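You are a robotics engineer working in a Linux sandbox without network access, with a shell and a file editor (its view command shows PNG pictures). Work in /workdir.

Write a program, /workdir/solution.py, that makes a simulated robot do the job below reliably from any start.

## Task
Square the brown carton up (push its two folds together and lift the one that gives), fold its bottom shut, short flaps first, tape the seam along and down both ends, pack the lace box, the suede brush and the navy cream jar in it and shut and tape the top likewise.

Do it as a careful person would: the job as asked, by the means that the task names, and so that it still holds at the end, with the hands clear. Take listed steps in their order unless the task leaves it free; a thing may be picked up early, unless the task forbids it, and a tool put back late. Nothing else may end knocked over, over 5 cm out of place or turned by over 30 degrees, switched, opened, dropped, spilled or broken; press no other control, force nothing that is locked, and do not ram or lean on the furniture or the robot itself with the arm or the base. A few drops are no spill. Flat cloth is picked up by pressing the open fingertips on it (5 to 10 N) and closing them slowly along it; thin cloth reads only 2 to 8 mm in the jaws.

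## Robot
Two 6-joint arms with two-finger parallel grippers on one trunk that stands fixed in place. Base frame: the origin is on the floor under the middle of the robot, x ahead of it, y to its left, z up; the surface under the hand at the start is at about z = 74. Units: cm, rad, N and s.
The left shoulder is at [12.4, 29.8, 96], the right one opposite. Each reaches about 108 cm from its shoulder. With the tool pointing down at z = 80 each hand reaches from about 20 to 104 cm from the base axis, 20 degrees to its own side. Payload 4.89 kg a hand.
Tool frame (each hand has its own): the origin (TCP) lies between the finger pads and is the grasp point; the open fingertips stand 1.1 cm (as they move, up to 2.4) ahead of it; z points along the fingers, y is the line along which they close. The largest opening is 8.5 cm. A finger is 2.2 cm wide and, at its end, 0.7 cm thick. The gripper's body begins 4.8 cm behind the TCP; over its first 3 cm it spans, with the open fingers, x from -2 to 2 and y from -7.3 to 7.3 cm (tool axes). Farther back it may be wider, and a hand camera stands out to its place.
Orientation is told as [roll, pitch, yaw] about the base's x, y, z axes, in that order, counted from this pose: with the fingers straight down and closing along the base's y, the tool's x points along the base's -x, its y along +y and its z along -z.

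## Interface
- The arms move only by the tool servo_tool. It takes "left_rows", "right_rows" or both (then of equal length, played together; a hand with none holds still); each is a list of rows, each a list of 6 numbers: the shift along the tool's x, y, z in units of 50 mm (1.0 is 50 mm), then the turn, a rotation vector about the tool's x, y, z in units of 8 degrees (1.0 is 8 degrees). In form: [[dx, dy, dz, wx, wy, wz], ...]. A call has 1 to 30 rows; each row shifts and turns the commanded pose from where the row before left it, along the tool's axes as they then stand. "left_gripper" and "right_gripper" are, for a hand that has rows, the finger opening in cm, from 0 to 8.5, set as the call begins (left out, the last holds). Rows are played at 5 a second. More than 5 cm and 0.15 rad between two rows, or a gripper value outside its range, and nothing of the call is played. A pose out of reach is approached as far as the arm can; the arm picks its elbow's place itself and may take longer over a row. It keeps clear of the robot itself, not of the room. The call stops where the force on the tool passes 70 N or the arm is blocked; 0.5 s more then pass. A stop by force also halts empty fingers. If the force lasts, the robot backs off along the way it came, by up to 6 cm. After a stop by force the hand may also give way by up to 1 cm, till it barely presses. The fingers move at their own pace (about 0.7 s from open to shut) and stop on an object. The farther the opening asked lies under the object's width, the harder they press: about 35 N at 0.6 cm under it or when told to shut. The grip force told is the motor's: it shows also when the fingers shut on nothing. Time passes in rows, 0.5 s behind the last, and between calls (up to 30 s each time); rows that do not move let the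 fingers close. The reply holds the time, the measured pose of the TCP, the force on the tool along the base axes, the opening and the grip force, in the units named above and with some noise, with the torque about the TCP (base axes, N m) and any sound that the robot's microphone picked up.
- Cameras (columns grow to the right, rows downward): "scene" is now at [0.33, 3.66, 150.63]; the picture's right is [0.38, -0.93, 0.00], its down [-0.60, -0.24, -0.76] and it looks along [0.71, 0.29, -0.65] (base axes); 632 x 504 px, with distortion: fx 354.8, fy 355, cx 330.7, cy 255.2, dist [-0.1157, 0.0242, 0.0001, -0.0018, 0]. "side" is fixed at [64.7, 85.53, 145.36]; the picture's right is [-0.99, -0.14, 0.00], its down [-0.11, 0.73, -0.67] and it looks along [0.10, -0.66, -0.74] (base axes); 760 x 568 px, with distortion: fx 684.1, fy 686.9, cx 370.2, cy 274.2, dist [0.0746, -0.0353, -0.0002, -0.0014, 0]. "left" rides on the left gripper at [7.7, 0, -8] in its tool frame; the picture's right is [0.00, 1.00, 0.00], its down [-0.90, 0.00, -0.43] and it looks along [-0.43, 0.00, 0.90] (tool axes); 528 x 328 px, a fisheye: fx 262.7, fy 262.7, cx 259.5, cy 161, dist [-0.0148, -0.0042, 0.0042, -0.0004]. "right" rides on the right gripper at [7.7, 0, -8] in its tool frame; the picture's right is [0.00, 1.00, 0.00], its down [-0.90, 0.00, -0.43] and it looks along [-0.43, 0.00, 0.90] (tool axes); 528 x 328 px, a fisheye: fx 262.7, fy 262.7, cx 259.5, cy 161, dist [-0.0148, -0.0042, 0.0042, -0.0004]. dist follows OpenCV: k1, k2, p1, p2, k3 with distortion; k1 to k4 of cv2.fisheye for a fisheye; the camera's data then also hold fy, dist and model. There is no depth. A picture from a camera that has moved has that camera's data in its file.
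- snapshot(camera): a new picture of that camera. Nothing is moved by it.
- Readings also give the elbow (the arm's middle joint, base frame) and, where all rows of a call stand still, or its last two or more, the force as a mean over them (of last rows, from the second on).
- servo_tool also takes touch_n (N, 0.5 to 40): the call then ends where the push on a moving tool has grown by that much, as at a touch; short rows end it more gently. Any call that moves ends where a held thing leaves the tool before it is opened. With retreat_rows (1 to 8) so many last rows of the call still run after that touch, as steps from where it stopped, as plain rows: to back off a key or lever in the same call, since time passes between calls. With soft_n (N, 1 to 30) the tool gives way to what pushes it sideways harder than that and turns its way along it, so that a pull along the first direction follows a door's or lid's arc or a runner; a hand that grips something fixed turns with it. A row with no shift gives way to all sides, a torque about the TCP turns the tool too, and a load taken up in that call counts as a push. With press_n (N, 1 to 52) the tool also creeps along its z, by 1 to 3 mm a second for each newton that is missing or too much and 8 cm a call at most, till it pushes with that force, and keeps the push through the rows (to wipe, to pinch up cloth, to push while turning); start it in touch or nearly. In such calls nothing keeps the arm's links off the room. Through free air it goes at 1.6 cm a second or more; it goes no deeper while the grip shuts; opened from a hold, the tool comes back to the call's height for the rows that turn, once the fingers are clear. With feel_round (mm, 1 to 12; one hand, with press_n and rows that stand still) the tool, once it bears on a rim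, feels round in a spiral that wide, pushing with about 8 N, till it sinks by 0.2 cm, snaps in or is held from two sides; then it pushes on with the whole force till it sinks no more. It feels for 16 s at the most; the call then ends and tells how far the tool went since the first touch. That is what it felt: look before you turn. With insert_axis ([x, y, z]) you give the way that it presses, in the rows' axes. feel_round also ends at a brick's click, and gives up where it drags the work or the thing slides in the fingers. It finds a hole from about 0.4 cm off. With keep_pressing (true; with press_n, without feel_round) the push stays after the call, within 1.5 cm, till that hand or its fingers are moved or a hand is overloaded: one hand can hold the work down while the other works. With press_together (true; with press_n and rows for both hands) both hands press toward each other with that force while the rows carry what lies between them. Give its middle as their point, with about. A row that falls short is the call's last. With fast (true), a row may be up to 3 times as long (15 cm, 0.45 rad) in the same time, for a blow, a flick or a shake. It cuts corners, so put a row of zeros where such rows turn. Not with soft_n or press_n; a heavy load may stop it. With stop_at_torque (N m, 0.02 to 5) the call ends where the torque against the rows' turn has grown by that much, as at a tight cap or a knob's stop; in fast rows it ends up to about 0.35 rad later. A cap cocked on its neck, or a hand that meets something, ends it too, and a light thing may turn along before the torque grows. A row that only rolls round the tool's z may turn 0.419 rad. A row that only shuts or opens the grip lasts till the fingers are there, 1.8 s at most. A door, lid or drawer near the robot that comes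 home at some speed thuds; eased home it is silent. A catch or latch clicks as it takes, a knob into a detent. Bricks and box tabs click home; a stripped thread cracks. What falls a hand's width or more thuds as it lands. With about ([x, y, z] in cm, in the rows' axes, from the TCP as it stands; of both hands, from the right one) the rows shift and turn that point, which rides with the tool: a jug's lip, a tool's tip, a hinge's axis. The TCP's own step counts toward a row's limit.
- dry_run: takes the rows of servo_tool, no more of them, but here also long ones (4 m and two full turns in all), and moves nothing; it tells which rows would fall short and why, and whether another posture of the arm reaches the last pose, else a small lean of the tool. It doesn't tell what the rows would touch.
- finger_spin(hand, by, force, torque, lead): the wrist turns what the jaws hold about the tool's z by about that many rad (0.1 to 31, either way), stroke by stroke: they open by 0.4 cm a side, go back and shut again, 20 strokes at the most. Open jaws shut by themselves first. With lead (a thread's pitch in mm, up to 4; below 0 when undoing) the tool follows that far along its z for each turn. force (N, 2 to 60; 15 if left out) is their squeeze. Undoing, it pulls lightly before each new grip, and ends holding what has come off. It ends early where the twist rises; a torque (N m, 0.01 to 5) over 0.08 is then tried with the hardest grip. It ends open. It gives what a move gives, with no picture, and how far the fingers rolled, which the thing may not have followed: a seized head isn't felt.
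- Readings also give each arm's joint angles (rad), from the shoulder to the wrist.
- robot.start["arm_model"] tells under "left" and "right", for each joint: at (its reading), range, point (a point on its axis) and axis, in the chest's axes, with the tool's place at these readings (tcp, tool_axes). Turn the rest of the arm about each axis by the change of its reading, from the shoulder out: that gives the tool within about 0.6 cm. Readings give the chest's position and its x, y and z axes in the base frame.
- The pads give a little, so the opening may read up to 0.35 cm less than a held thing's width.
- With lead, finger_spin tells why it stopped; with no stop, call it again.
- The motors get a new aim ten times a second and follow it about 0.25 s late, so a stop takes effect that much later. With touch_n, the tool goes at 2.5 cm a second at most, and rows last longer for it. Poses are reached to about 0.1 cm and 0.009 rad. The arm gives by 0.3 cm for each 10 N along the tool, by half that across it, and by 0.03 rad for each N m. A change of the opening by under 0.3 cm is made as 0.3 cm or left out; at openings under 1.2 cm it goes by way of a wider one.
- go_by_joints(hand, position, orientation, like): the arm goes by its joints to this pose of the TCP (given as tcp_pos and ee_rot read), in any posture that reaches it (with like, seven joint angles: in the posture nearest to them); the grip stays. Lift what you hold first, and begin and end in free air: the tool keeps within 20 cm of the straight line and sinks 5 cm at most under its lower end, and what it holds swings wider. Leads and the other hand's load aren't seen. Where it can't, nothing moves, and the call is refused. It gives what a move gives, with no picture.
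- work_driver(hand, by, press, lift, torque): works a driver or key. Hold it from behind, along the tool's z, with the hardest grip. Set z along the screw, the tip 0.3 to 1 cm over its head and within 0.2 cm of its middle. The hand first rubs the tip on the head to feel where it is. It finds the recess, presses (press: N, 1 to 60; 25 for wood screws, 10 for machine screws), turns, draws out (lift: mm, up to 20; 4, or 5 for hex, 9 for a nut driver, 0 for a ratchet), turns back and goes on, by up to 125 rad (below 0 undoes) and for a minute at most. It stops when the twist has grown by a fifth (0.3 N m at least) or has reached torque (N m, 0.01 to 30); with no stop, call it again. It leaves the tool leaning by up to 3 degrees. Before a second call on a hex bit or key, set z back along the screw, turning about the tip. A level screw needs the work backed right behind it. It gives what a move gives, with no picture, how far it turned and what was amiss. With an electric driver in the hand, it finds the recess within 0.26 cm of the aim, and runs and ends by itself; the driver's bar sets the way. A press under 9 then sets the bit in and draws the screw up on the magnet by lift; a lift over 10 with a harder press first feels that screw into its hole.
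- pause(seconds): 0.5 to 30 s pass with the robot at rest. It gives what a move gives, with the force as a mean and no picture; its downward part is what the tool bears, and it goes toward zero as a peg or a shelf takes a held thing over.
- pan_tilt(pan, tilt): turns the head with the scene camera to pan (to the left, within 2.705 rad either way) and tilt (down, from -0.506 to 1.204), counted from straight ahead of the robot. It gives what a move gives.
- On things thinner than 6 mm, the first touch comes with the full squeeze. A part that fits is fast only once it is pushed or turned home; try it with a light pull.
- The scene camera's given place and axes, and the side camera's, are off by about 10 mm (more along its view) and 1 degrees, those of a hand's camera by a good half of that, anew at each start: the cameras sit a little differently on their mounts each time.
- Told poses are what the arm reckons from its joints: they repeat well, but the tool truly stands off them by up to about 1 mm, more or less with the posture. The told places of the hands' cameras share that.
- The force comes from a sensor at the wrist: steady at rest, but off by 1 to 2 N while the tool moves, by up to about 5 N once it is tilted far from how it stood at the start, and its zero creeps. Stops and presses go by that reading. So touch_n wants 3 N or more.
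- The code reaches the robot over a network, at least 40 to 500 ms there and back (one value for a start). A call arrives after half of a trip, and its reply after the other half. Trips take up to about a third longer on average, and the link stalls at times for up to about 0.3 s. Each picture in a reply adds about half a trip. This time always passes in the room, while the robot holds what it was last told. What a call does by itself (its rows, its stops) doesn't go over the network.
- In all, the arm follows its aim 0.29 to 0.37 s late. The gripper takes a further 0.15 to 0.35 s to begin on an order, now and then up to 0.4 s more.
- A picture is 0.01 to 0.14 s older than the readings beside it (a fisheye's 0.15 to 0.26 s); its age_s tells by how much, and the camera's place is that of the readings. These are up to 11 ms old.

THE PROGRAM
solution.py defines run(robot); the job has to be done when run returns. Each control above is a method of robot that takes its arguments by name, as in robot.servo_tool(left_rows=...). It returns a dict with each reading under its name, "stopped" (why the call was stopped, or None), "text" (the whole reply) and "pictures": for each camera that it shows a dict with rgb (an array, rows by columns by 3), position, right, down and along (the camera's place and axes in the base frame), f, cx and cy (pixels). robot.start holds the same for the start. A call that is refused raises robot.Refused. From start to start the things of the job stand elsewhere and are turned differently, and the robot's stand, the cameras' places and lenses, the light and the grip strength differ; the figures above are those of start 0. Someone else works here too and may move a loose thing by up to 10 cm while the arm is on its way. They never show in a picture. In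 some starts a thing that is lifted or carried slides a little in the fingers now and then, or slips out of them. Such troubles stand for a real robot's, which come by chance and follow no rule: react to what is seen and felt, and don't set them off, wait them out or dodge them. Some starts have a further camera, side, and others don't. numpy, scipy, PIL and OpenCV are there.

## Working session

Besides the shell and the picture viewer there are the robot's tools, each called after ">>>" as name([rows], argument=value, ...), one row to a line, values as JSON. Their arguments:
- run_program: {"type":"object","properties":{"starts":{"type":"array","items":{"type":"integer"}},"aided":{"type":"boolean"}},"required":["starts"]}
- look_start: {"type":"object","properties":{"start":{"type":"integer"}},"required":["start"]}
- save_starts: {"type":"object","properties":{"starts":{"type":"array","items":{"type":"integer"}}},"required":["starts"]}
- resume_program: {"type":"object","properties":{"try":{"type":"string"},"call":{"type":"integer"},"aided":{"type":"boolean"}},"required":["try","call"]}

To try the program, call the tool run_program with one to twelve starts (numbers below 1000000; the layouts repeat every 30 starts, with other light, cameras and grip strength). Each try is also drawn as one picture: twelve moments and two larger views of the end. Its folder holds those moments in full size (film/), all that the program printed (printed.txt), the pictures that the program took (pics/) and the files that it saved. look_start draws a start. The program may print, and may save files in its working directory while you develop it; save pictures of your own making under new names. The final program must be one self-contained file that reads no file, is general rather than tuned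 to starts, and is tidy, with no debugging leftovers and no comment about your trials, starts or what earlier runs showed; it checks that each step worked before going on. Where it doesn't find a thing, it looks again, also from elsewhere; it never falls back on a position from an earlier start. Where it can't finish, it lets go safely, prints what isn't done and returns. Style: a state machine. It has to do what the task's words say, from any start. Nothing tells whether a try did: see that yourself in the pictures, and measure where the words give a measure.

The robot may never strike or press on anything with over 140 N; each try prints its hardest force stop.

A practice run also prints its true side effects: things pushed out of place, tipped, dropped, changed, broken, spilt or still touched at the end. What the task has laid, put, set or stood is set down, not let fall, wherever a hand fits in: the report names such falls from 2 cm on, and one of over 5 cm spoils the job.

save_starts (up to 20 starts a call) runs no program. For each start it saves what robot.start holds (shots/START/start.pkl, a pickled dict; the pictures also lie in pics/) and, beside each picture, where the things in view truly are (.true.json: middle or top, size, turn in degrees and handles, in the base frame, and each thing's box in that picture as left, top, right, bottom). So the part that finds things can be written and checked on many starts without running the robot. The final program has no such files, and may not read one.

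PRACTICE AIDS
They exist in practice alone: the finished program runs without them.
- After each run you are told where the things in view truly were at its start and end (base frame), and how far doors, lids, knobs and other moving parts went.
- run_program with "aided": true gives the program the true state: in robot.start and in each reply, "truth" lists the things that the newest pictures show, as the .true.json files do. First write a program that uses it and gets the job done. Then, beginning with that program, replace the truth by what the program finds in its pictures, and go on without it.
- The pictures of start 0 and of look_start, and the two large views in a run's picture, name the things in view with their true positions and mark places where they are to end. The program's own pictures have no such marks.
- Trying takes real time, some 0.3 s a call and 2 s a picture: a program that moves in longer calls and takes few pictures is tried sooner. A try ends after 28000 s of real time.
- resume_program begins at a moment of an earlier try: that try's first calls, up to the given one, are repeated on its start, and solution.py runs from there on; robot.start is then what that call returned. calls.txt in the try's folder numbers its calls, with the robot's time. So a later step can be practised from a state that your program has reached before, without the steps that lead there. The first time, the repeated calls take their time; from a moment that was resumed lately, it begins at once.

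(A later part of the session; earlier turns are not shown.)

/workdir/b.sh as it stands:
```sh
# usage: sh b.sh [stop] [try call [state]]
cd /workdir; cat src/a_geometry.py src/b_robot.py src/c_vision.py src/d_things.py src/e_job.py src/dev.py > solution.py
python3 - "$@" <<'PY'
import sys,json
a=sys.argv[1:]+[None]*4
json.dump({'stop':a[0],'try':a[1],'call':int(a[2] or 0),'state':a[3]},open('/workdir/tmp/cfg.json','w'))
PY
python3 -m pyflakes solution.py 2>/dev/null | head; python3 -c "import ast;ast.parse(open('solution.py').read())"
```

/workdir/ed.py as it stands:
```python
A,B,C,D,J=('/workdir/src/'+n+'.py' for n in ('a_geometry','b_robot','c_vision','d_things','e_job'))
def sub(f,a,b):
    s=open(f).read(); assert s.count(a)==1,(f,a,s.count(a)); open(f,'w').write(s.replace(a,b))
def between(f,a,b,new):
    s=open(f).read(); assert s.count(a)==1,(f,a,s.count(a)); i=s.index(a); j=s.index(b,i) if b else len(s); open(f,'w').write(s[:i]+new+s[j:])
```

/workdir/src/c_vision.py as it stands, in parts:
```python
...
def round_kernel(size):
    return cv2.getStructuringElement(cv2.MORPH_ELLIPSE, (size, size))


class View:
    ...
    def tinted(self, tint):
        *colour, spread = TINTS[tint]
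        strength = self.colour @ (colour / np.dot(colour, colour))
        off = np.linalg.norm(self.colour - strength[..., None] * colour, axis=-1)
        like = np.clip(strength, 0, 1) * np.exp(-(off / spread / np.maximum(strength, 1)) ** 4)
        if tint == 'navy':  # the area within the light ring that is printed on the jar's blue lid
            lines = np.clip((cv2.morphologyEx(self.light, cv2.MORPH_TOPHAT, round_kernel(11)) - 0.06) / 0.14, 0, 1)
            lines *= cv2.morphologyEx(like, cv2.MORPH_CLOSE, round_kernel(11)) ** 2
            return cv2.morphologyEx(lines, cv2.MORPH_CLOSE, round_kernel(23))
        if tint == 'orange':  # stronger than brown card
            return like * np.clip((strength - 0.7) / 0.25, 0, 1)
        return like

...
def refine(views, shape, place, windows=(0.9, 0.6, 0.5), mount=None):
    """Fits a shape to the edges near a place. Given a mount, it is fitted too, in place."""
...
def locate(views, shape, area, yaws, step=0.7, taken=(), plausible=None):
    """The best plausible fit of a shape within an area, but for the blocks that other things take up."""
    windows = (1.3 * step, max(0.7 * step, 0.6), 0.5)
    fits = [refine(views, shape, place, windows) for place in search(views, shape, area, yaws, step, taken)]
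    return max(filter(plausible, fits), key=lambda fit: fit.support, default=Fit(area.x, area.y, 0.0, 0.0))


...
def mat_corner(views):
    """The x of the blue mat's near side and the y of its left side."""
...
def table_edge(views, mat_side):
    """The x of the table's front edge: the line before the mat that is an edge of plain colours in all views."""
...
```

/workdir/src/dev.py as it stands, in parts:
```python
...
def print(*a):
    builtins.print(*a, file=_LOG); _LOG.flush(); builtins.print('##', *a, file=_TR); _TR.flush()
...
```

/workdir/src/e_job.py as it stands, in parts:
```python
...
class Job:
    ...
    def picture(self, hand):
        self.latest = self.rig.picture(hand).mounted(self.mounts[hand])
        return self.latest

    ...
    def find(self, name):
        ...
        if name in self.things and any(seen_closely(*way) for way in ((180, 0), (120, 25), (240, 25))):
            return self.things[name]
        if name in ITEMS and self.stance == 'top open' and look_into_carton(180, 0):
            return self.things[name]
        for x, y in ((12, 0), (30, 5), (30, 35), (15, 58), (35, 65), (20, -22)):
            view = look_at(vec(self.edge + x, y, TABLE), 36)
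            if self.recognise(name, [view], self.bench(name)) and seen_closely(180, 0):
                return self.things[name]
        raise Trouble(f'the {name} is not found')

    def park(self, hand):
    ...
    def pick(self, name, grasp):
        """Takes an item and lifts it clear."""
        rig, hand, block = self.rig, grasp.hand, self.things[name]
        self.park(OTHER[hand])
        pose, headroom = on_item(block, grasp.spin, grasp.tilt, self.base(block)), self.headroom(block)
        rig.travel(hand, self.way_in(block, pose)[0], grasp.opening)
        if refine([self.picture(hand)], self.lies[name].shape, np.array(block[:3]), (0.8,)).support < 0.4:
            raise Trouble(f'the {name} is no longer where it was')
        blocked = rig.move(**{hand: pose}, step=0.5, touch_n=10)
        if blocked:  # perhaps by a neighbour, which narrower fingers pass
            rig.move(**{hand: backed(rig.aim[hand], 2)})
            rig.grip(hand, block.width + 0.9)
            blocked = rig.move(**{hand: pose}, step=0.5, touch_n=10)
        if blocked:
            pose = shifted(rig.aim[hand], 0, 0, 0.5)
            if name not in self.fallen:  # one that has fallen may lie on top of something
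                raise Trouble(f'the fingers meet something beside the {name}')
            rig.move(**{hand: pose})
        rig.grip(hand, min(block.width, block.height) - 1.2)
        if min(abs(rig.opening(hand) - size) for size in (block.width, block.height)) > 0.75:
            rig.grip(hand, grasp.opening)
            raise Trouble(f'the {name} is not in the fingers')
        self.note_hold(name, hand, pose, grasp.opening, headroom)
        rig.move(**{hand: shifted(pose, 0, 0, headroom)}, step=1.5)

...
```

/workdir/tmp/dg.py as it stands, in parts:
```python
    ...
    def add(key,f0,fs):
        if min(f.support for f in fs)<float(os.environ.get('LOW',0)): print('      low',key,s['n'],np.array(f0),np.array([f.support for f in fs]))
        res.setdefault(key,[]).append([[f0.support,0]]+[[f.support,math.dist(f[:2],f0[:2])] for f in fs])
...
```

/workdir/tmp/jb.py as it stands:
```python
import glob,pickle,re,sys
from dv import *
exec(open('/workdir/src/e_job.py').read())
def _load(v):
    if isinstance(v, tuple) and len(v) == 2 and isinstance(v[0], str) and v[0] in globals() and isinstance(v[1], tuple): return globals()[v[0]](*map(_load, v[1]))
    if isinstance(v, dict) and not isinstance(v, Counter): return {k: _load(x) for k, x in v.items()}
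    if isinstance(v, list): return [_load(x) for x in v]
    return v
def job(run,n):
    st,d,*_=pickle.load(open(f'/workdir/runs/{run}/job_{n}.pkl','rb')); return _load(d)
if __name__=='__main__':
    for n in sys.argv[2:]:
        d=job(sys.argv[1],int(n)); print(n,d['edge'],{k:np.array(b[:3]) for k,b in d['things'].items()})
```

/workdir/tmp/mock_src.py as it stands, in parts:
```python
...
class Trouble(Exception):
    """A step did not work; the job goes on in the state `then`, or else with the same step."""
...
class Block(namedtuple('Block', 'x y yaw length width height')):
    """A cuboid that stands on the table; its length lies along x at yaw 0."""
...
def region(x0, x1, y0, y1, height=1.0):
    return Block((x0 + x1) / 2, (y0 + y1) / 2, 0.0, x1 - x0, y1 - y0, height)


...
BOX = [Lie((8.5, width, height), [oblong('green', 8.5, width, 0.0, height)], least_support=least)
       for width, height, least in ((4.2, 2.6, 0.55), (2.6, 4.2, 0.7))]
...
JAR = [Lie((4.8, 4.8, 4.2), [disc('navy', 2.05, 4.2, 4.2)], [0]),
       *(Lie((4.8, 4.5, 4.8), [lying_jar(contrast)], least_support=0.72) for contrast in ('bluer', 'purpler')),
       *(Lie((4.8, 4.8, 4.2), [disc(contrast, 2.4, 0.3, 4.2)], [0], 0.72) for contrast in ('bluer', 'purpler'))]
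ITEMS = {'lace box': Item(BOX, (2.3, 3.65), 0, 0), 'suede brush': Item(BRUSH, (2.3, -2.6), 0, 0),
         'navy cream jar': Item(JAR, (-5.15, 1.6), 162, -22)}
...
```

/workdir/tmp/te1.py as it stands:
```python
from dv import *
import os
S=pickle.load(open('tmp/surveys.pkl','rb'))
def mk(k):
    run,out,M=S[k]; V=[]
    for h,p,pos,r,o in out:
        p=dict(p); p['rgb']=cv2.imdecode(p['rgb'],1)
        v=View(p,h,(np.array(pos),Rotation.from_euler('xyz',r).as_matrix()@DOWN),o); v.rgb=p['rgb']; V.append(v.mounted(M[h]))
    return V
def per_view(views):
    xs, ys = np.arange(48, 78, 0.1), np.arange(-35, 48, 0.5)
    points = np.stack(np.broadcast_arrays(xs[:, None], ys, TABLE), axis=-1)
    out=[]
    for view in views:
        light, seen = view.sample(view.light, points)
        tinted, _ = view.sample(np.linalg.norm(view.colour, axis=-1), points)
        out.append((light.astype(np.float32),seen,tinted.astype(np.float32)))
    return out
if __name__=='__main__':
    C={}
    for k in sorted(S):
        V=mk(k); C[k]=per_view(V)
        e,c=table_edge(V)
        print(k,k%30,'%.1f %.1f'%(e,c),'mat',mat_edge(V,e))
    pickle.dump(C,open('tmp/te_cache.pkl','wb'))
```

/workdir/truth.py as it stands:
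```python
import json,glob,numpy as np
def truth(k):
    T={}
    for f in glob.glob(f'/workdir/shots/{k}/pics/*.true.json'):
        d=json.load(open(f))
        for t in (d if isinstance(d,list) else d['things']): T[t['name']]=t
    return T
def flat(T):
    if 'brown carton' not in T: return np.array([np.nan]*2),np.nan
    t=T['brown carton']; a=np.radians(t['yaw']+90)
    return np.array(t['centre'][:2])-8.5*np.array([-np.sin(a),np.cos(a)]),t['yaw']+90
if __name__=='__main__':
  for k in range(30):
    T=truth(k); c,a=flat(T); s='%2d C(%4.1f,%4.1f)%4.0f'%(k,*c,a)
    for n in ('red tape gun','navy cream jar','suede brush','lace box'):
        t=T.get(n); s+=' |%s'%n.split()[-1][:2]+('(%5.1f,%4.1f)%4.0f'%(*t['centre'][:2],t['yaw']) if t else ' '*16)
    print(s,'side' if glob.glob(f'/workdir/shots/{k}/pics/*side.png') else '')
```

```bash
cd /workdir && cat > tmp/e137.py <<'EOF'
from ed import *
sub(C,"lines *= cv2.morphologyEx(like, cv2.MORPH_CLOSE, round_kernel(11)) ** 2","lines *= np.minimum(1.4 * cv2.morphologyEx(like, cv2.MORPH_CLOSE, round_kernel(11)), 1) ** 2")
sub(J,"""        if refine([self.picture(hand)], self.lies[name].shape, np.array(block[:3]), (0.8,)).support < 0.4:
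""","""        view, shapes = self.picture(hand), [lie.shape for lie in ITEMS[name].lies if lie.size == self.lies[name].size]
        if all(refine([view], shape, np.array(block[:3]), (0.8,)).support < 0.4 for shape in shapes):
""")
sub(J,"""        raise Trouble(f'the {name} is not found')
""","""        if name in ITEMS:  # the next search allows for every way in which it may lie
            self.fallen.add(name)
        raise Trouble(f'the {name} is not found')
""")
EOF
PYTHONPATH=. python3 tmp/e137.py; sh b.sh; cat > tmp/jr5.py <<'EOF'
# survey check: true jar and best other fit
import sys; sys.path.insert(0,'tmp')
from te1 import *
rows=[]
for k in sorted(S):
    V=mk(k); L=[v for v in V if v.hand=='left']
    ms,mat=mat_corner(V); e=table_edge(V,ms); area=region(e-3,e+44,-25,60)
    lie=JAR[0]; f=locate(L,lie.shape,area,lie.yaws); g=locate(L,lie.shape,area,lie.yaws,taken=[Block(*f[:3],9,9,5)])
    fb=locate(L,BOX[0].shape,area,BOX[0].yaws)
    rows.append((k,e,f.support,g.support,fb.support))
rows=np.array(rows); print(np.percentile(rows[:,2:],[0,5,50,95,100],axis=0)); print(sorted(set(np.round(rows[:,1]*2)/2)))
print(rows[rows[:,2].argsort()[:5]]); print(rows[(-rows[:,3]).argsort()[:5]])
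EOF
(time PYTHONPATH=.:$PYTHONPATH python3 tmp/jr5.py) > tmp/jr5.out 2>&1 &
LOW=0.55 R=064_start145,064_start159 G="[(115,0.1,0,1),(115,-0.2,0,1),(115,0,1.2,5)]" PYTHONPATH=.:$PYTHONPATH python3 tmp/dg.py; wait; cat tmp/jr5.out
```

```text
   tape bottom shut [1. 1. 1. 0.] [1. 1. 1. 0.] [1. 1. 1. 0.] [1. 1. 1. 0.]
      low in suede brush 266 [76.77 35.68 -0.16  0.  ] [0.33 0.   0.  ]
      low in navy cream jar 282 [69.76 28.39 -0.    0.  ] [0. 0. 0.]
      low in suede brush 282 [65.77 33.18  3.94  0.33] [0.33 0.   0.42]
      low in navy cream jar 284 [69.57 28.42  0.    0.  ] [0. 0. 0.]
      low in suede brush 284 [77.2  26.72  3.66  0.  ] [0.33 0.   0.  ]
   tape top shut [1. 1. 1. 0.] [1. 1. 1. 0.] [1. 1. 1. 0.] [1. 1. 1. 0.]
064_start145 base 90
   flat                   4 0.96 0.0 | 0.93 0.0 | 0.95 0.0 | 0.91 0.1
   navy cream jar         2 1.00 0.0 | 1.00 0.0 | 1.00 0.0 | 1.00 0.0
   near navy cream jar    2 0.85 0.0 | 0.85 0.0 | 0.85 0.0 | 0.70 0.1
   lace box               4 1.00 0.0 | 1.00 0.0 | 1.00 0.0 | 1.00 0.0
   squared                2 0.92 0.0 | 0.92 0.0 | 0.92 0.0 | 0.88 0.1
   bottom open            1 0.97 0.0 | 0.98 0.0 | 0.97 0.0 | 0.95 0.1
   bottom half shut       1 0.98 0.0 | 0.98 0.1 | 1.00 0.1 | 0.95 0.0
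   bottom shut            3 0.79 0.0 | 0.79 0.0 | 0.79 0.0 | 0.80 0.1
   tape gun               4 0.92 0.0 | 0.92 0.0 | 0.92 0.0 | 0.92 0.0
   near tape gun          4 0.90 0.0 | 0.89 0.0 | 0.89 0.0 | 0.89 0.0
   on its side            1 1.00 0.0 | 1.00 0.0 | 1.00 0.0 | 1.00 0.0
   top open               5 0.91 0.0 | 0.93 0.0 | 0.93 0.0 | 0.90 0.1
   near lace box          1 1.00 0.0 | 1.00 0.0 | 1.00 0.0 | 1.00 0.0
   in lace box            4 1.00 0.0 | 1.00 0.0 | 1.00 0.0 | 0.95 0.1
   suede brush            1 1.00 0.0 | 1.00 0.0 | 1.00 0.0 | 1.00 0.0
   near suede brush       1 1.00 0.0 | 1.00 0.0 | 1.00 0.0 | 1.00 0.0
   in suede brush         3 0.00 0.0 | 0.33 13.3 | 0.00 12.9 | 0.00 12.1
   in navy cream jar      2 0.00 0.0 | 0.00 0.5 | 0.00 0.3 | 0.00 1.0
   top half shut          1 0.97 0.0 | 0.97 0.0 | 0.97 0.0 | 0.97 0.0
   top shut               2 0.86 0.0 | 0.86 0.0 | 0.85 0.0 | 0.88 0.0
   tape bottom shut [1. 1. 1. 0.] [1. 1. 1. 0.] [1. 1. 1. 0.] [1. 1. 1. 0.]
      low in suede brush 261 [81.59 30.58 -0.05  0.  ] [0.  0.  0.5]
      low in navy cream jar 277 [73.82 23.95 36.21  0.  ] [0.85 0.   0.85]
      low in suede brush 277 [ 71.94  29.   162.89   0.25] [0.29 0.   0.42]
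      low in navy cream jar 279 [73.77 23.83 44.58  0.  ] [0.5  0.   0.65]
      low in suede brush 279 [ 71.81  28.29 175.02   0.25] [0.25 0.29 0.42]
   tape top shut [1. 1. 1. 0.] [1. 1. 1. 0.] [1. 1. 1. 0.] [1. 1. 1. 0.]
064_start159 base 121
   flat                   3 1.00 0.0 | 1.00 0.0 | 0.98 0.0 | 0.98 0.0
   navy cream jar         2 1.00 0.0 | 1.00 0.0 | 1.00 0.0 | 1.00 0.0
   near navy cream jar    2 0.85 0.0 | 0.85 0.1 | 0.85 0.0 | 0.65 0.2
   suede brush            2 1.00 0.0 | 1.00 0.0 | 1.00 0.0 | 1.00 0.0
   near suede brush       2 1.00 0.0 | 1.00 0.0 | 1.00 0.0 | 1.00 0.0
   lace box               2 1.00 0.0 | 1.00 0.0 | 1.00 0.0 | 1.00 0.0
   near lace box          2 1.00 0.0 | 1.00 0.0 | 1.00 0.0 | 1.00 0.0
   squared                2 0.98 0.0 | 0.98 0.0 | 0.98 0.0 | 0.96 0.1
   bottom open            1 1.00 0.0 | 1.00 0.0 | 1.00 0.0 | 0.97 0.0
   bottom half shut       1 1.00 0.0 | 1.00 0.0 | 1.00 0.0 | 0.98 0.0
   bottom shut            3 0.89 0.0 | 0.89 0.0 | 0.89 0.0 | 0.88 0.0
   tape gun               4 0.92 0.0 | 0.92 0.0 | 0.92 0.0 | 0.92 0.0
   near tape gun          4 0.90 0.0 | 0.89 0.0 | 0.89 0.0 | 0.89 0.0
   on its side            1 1.00 0.0 | 1.00 0.0 | 1.00 0.0 | 1.00 0.0
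   top open               5 0.95 0.0 | 0.95 0.0 | 0.95 0.0 | 0.91 0.1
   in lace box            4 0.95 0.0 | 0.91 0.0 | 1.00 0.0 | 0.91 0.1
   in suede brush         3 0.00 0.0 | 0.00 0.5 | 0.00 11.6 | 0.42 12.5
   in navy cream jar      2 0.00 0.0 | 0.50 0.1 | 0.00 2.1 | 0.65 0.1
   top half shut          1 0.98 0.0 | 0.98 0.0 | 0.98 0.0 | 0.97 0.0
   top shut               2 0.83 0.0 | 0.83 0.0 | 0.83 0.0 | 0.83 0.0
[[0.66 0.   0.83]
 [0.7  0.   0.89]
 [0.82 0.   0.98]
 [0.9  0.   1.  ]
 [0.95 0.   1.  ]]
[np.float64(58.5), np.float64(59.0), np.float64(63.5), np.float64(64.0), np.float64(68.5), np.float64(69.0)]
[[ 31.    63.7    0.66   0.     0.84]
 [134.    58.7    0.67   0.     1.  ]
 [121.    63.6    0.68   0.     0.92]
 [  1.    63.7    0.69   0.     0.92]
 [142.    63.8    0.7    0.     1.  ]]
[[ 0.   58.8   0.88  0.    1.  ]
 [ 1.   63.7   0.69  0.    0.92]
 [ 2.   63.7   0.88  0.    0.95]
 [ 3.   63.7   0.86  0.    0.98]
 [ 4.   63.7   0.83  0.    1.  ]]

real	3m5.423s
user	3m2.983s
sys	0m1.015s
```

```bash
cd /workdir && sh b.sh && (time python3 mock.py 27,7 | grep -v "^   " | tail -30)
```

```text
27 E 63.7 st [74.2 27.7] ali rel(jar)[99.2 30.   0. ][2s] ali ali rel(box)[88.7  8.  90. ][1s] squ squ sta sho lon tak tap ret ins lay set pac pac pac pac sho lon tak tap ret ins fin calls 248 rows 2720 12s
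7 E 68.7 st [79.2 22.4] ali ali rel(jar)[98.2 24.   0. ][1s] rel(brush)[75.7 -6.  60. ][1s] rel(box)-[0s] pul(box)[  95.4    7.5 -177. ][1s] rel(box)[93.7 38.  90. ][2s] squ squ sta sho lon tak tap ret ins lay set pac pac pac pac sho lon tak tap ret ins fin calls 273 rows 3027 22s
real	0m34.962s
user	0m34.394s
sys	0m0.731s
```

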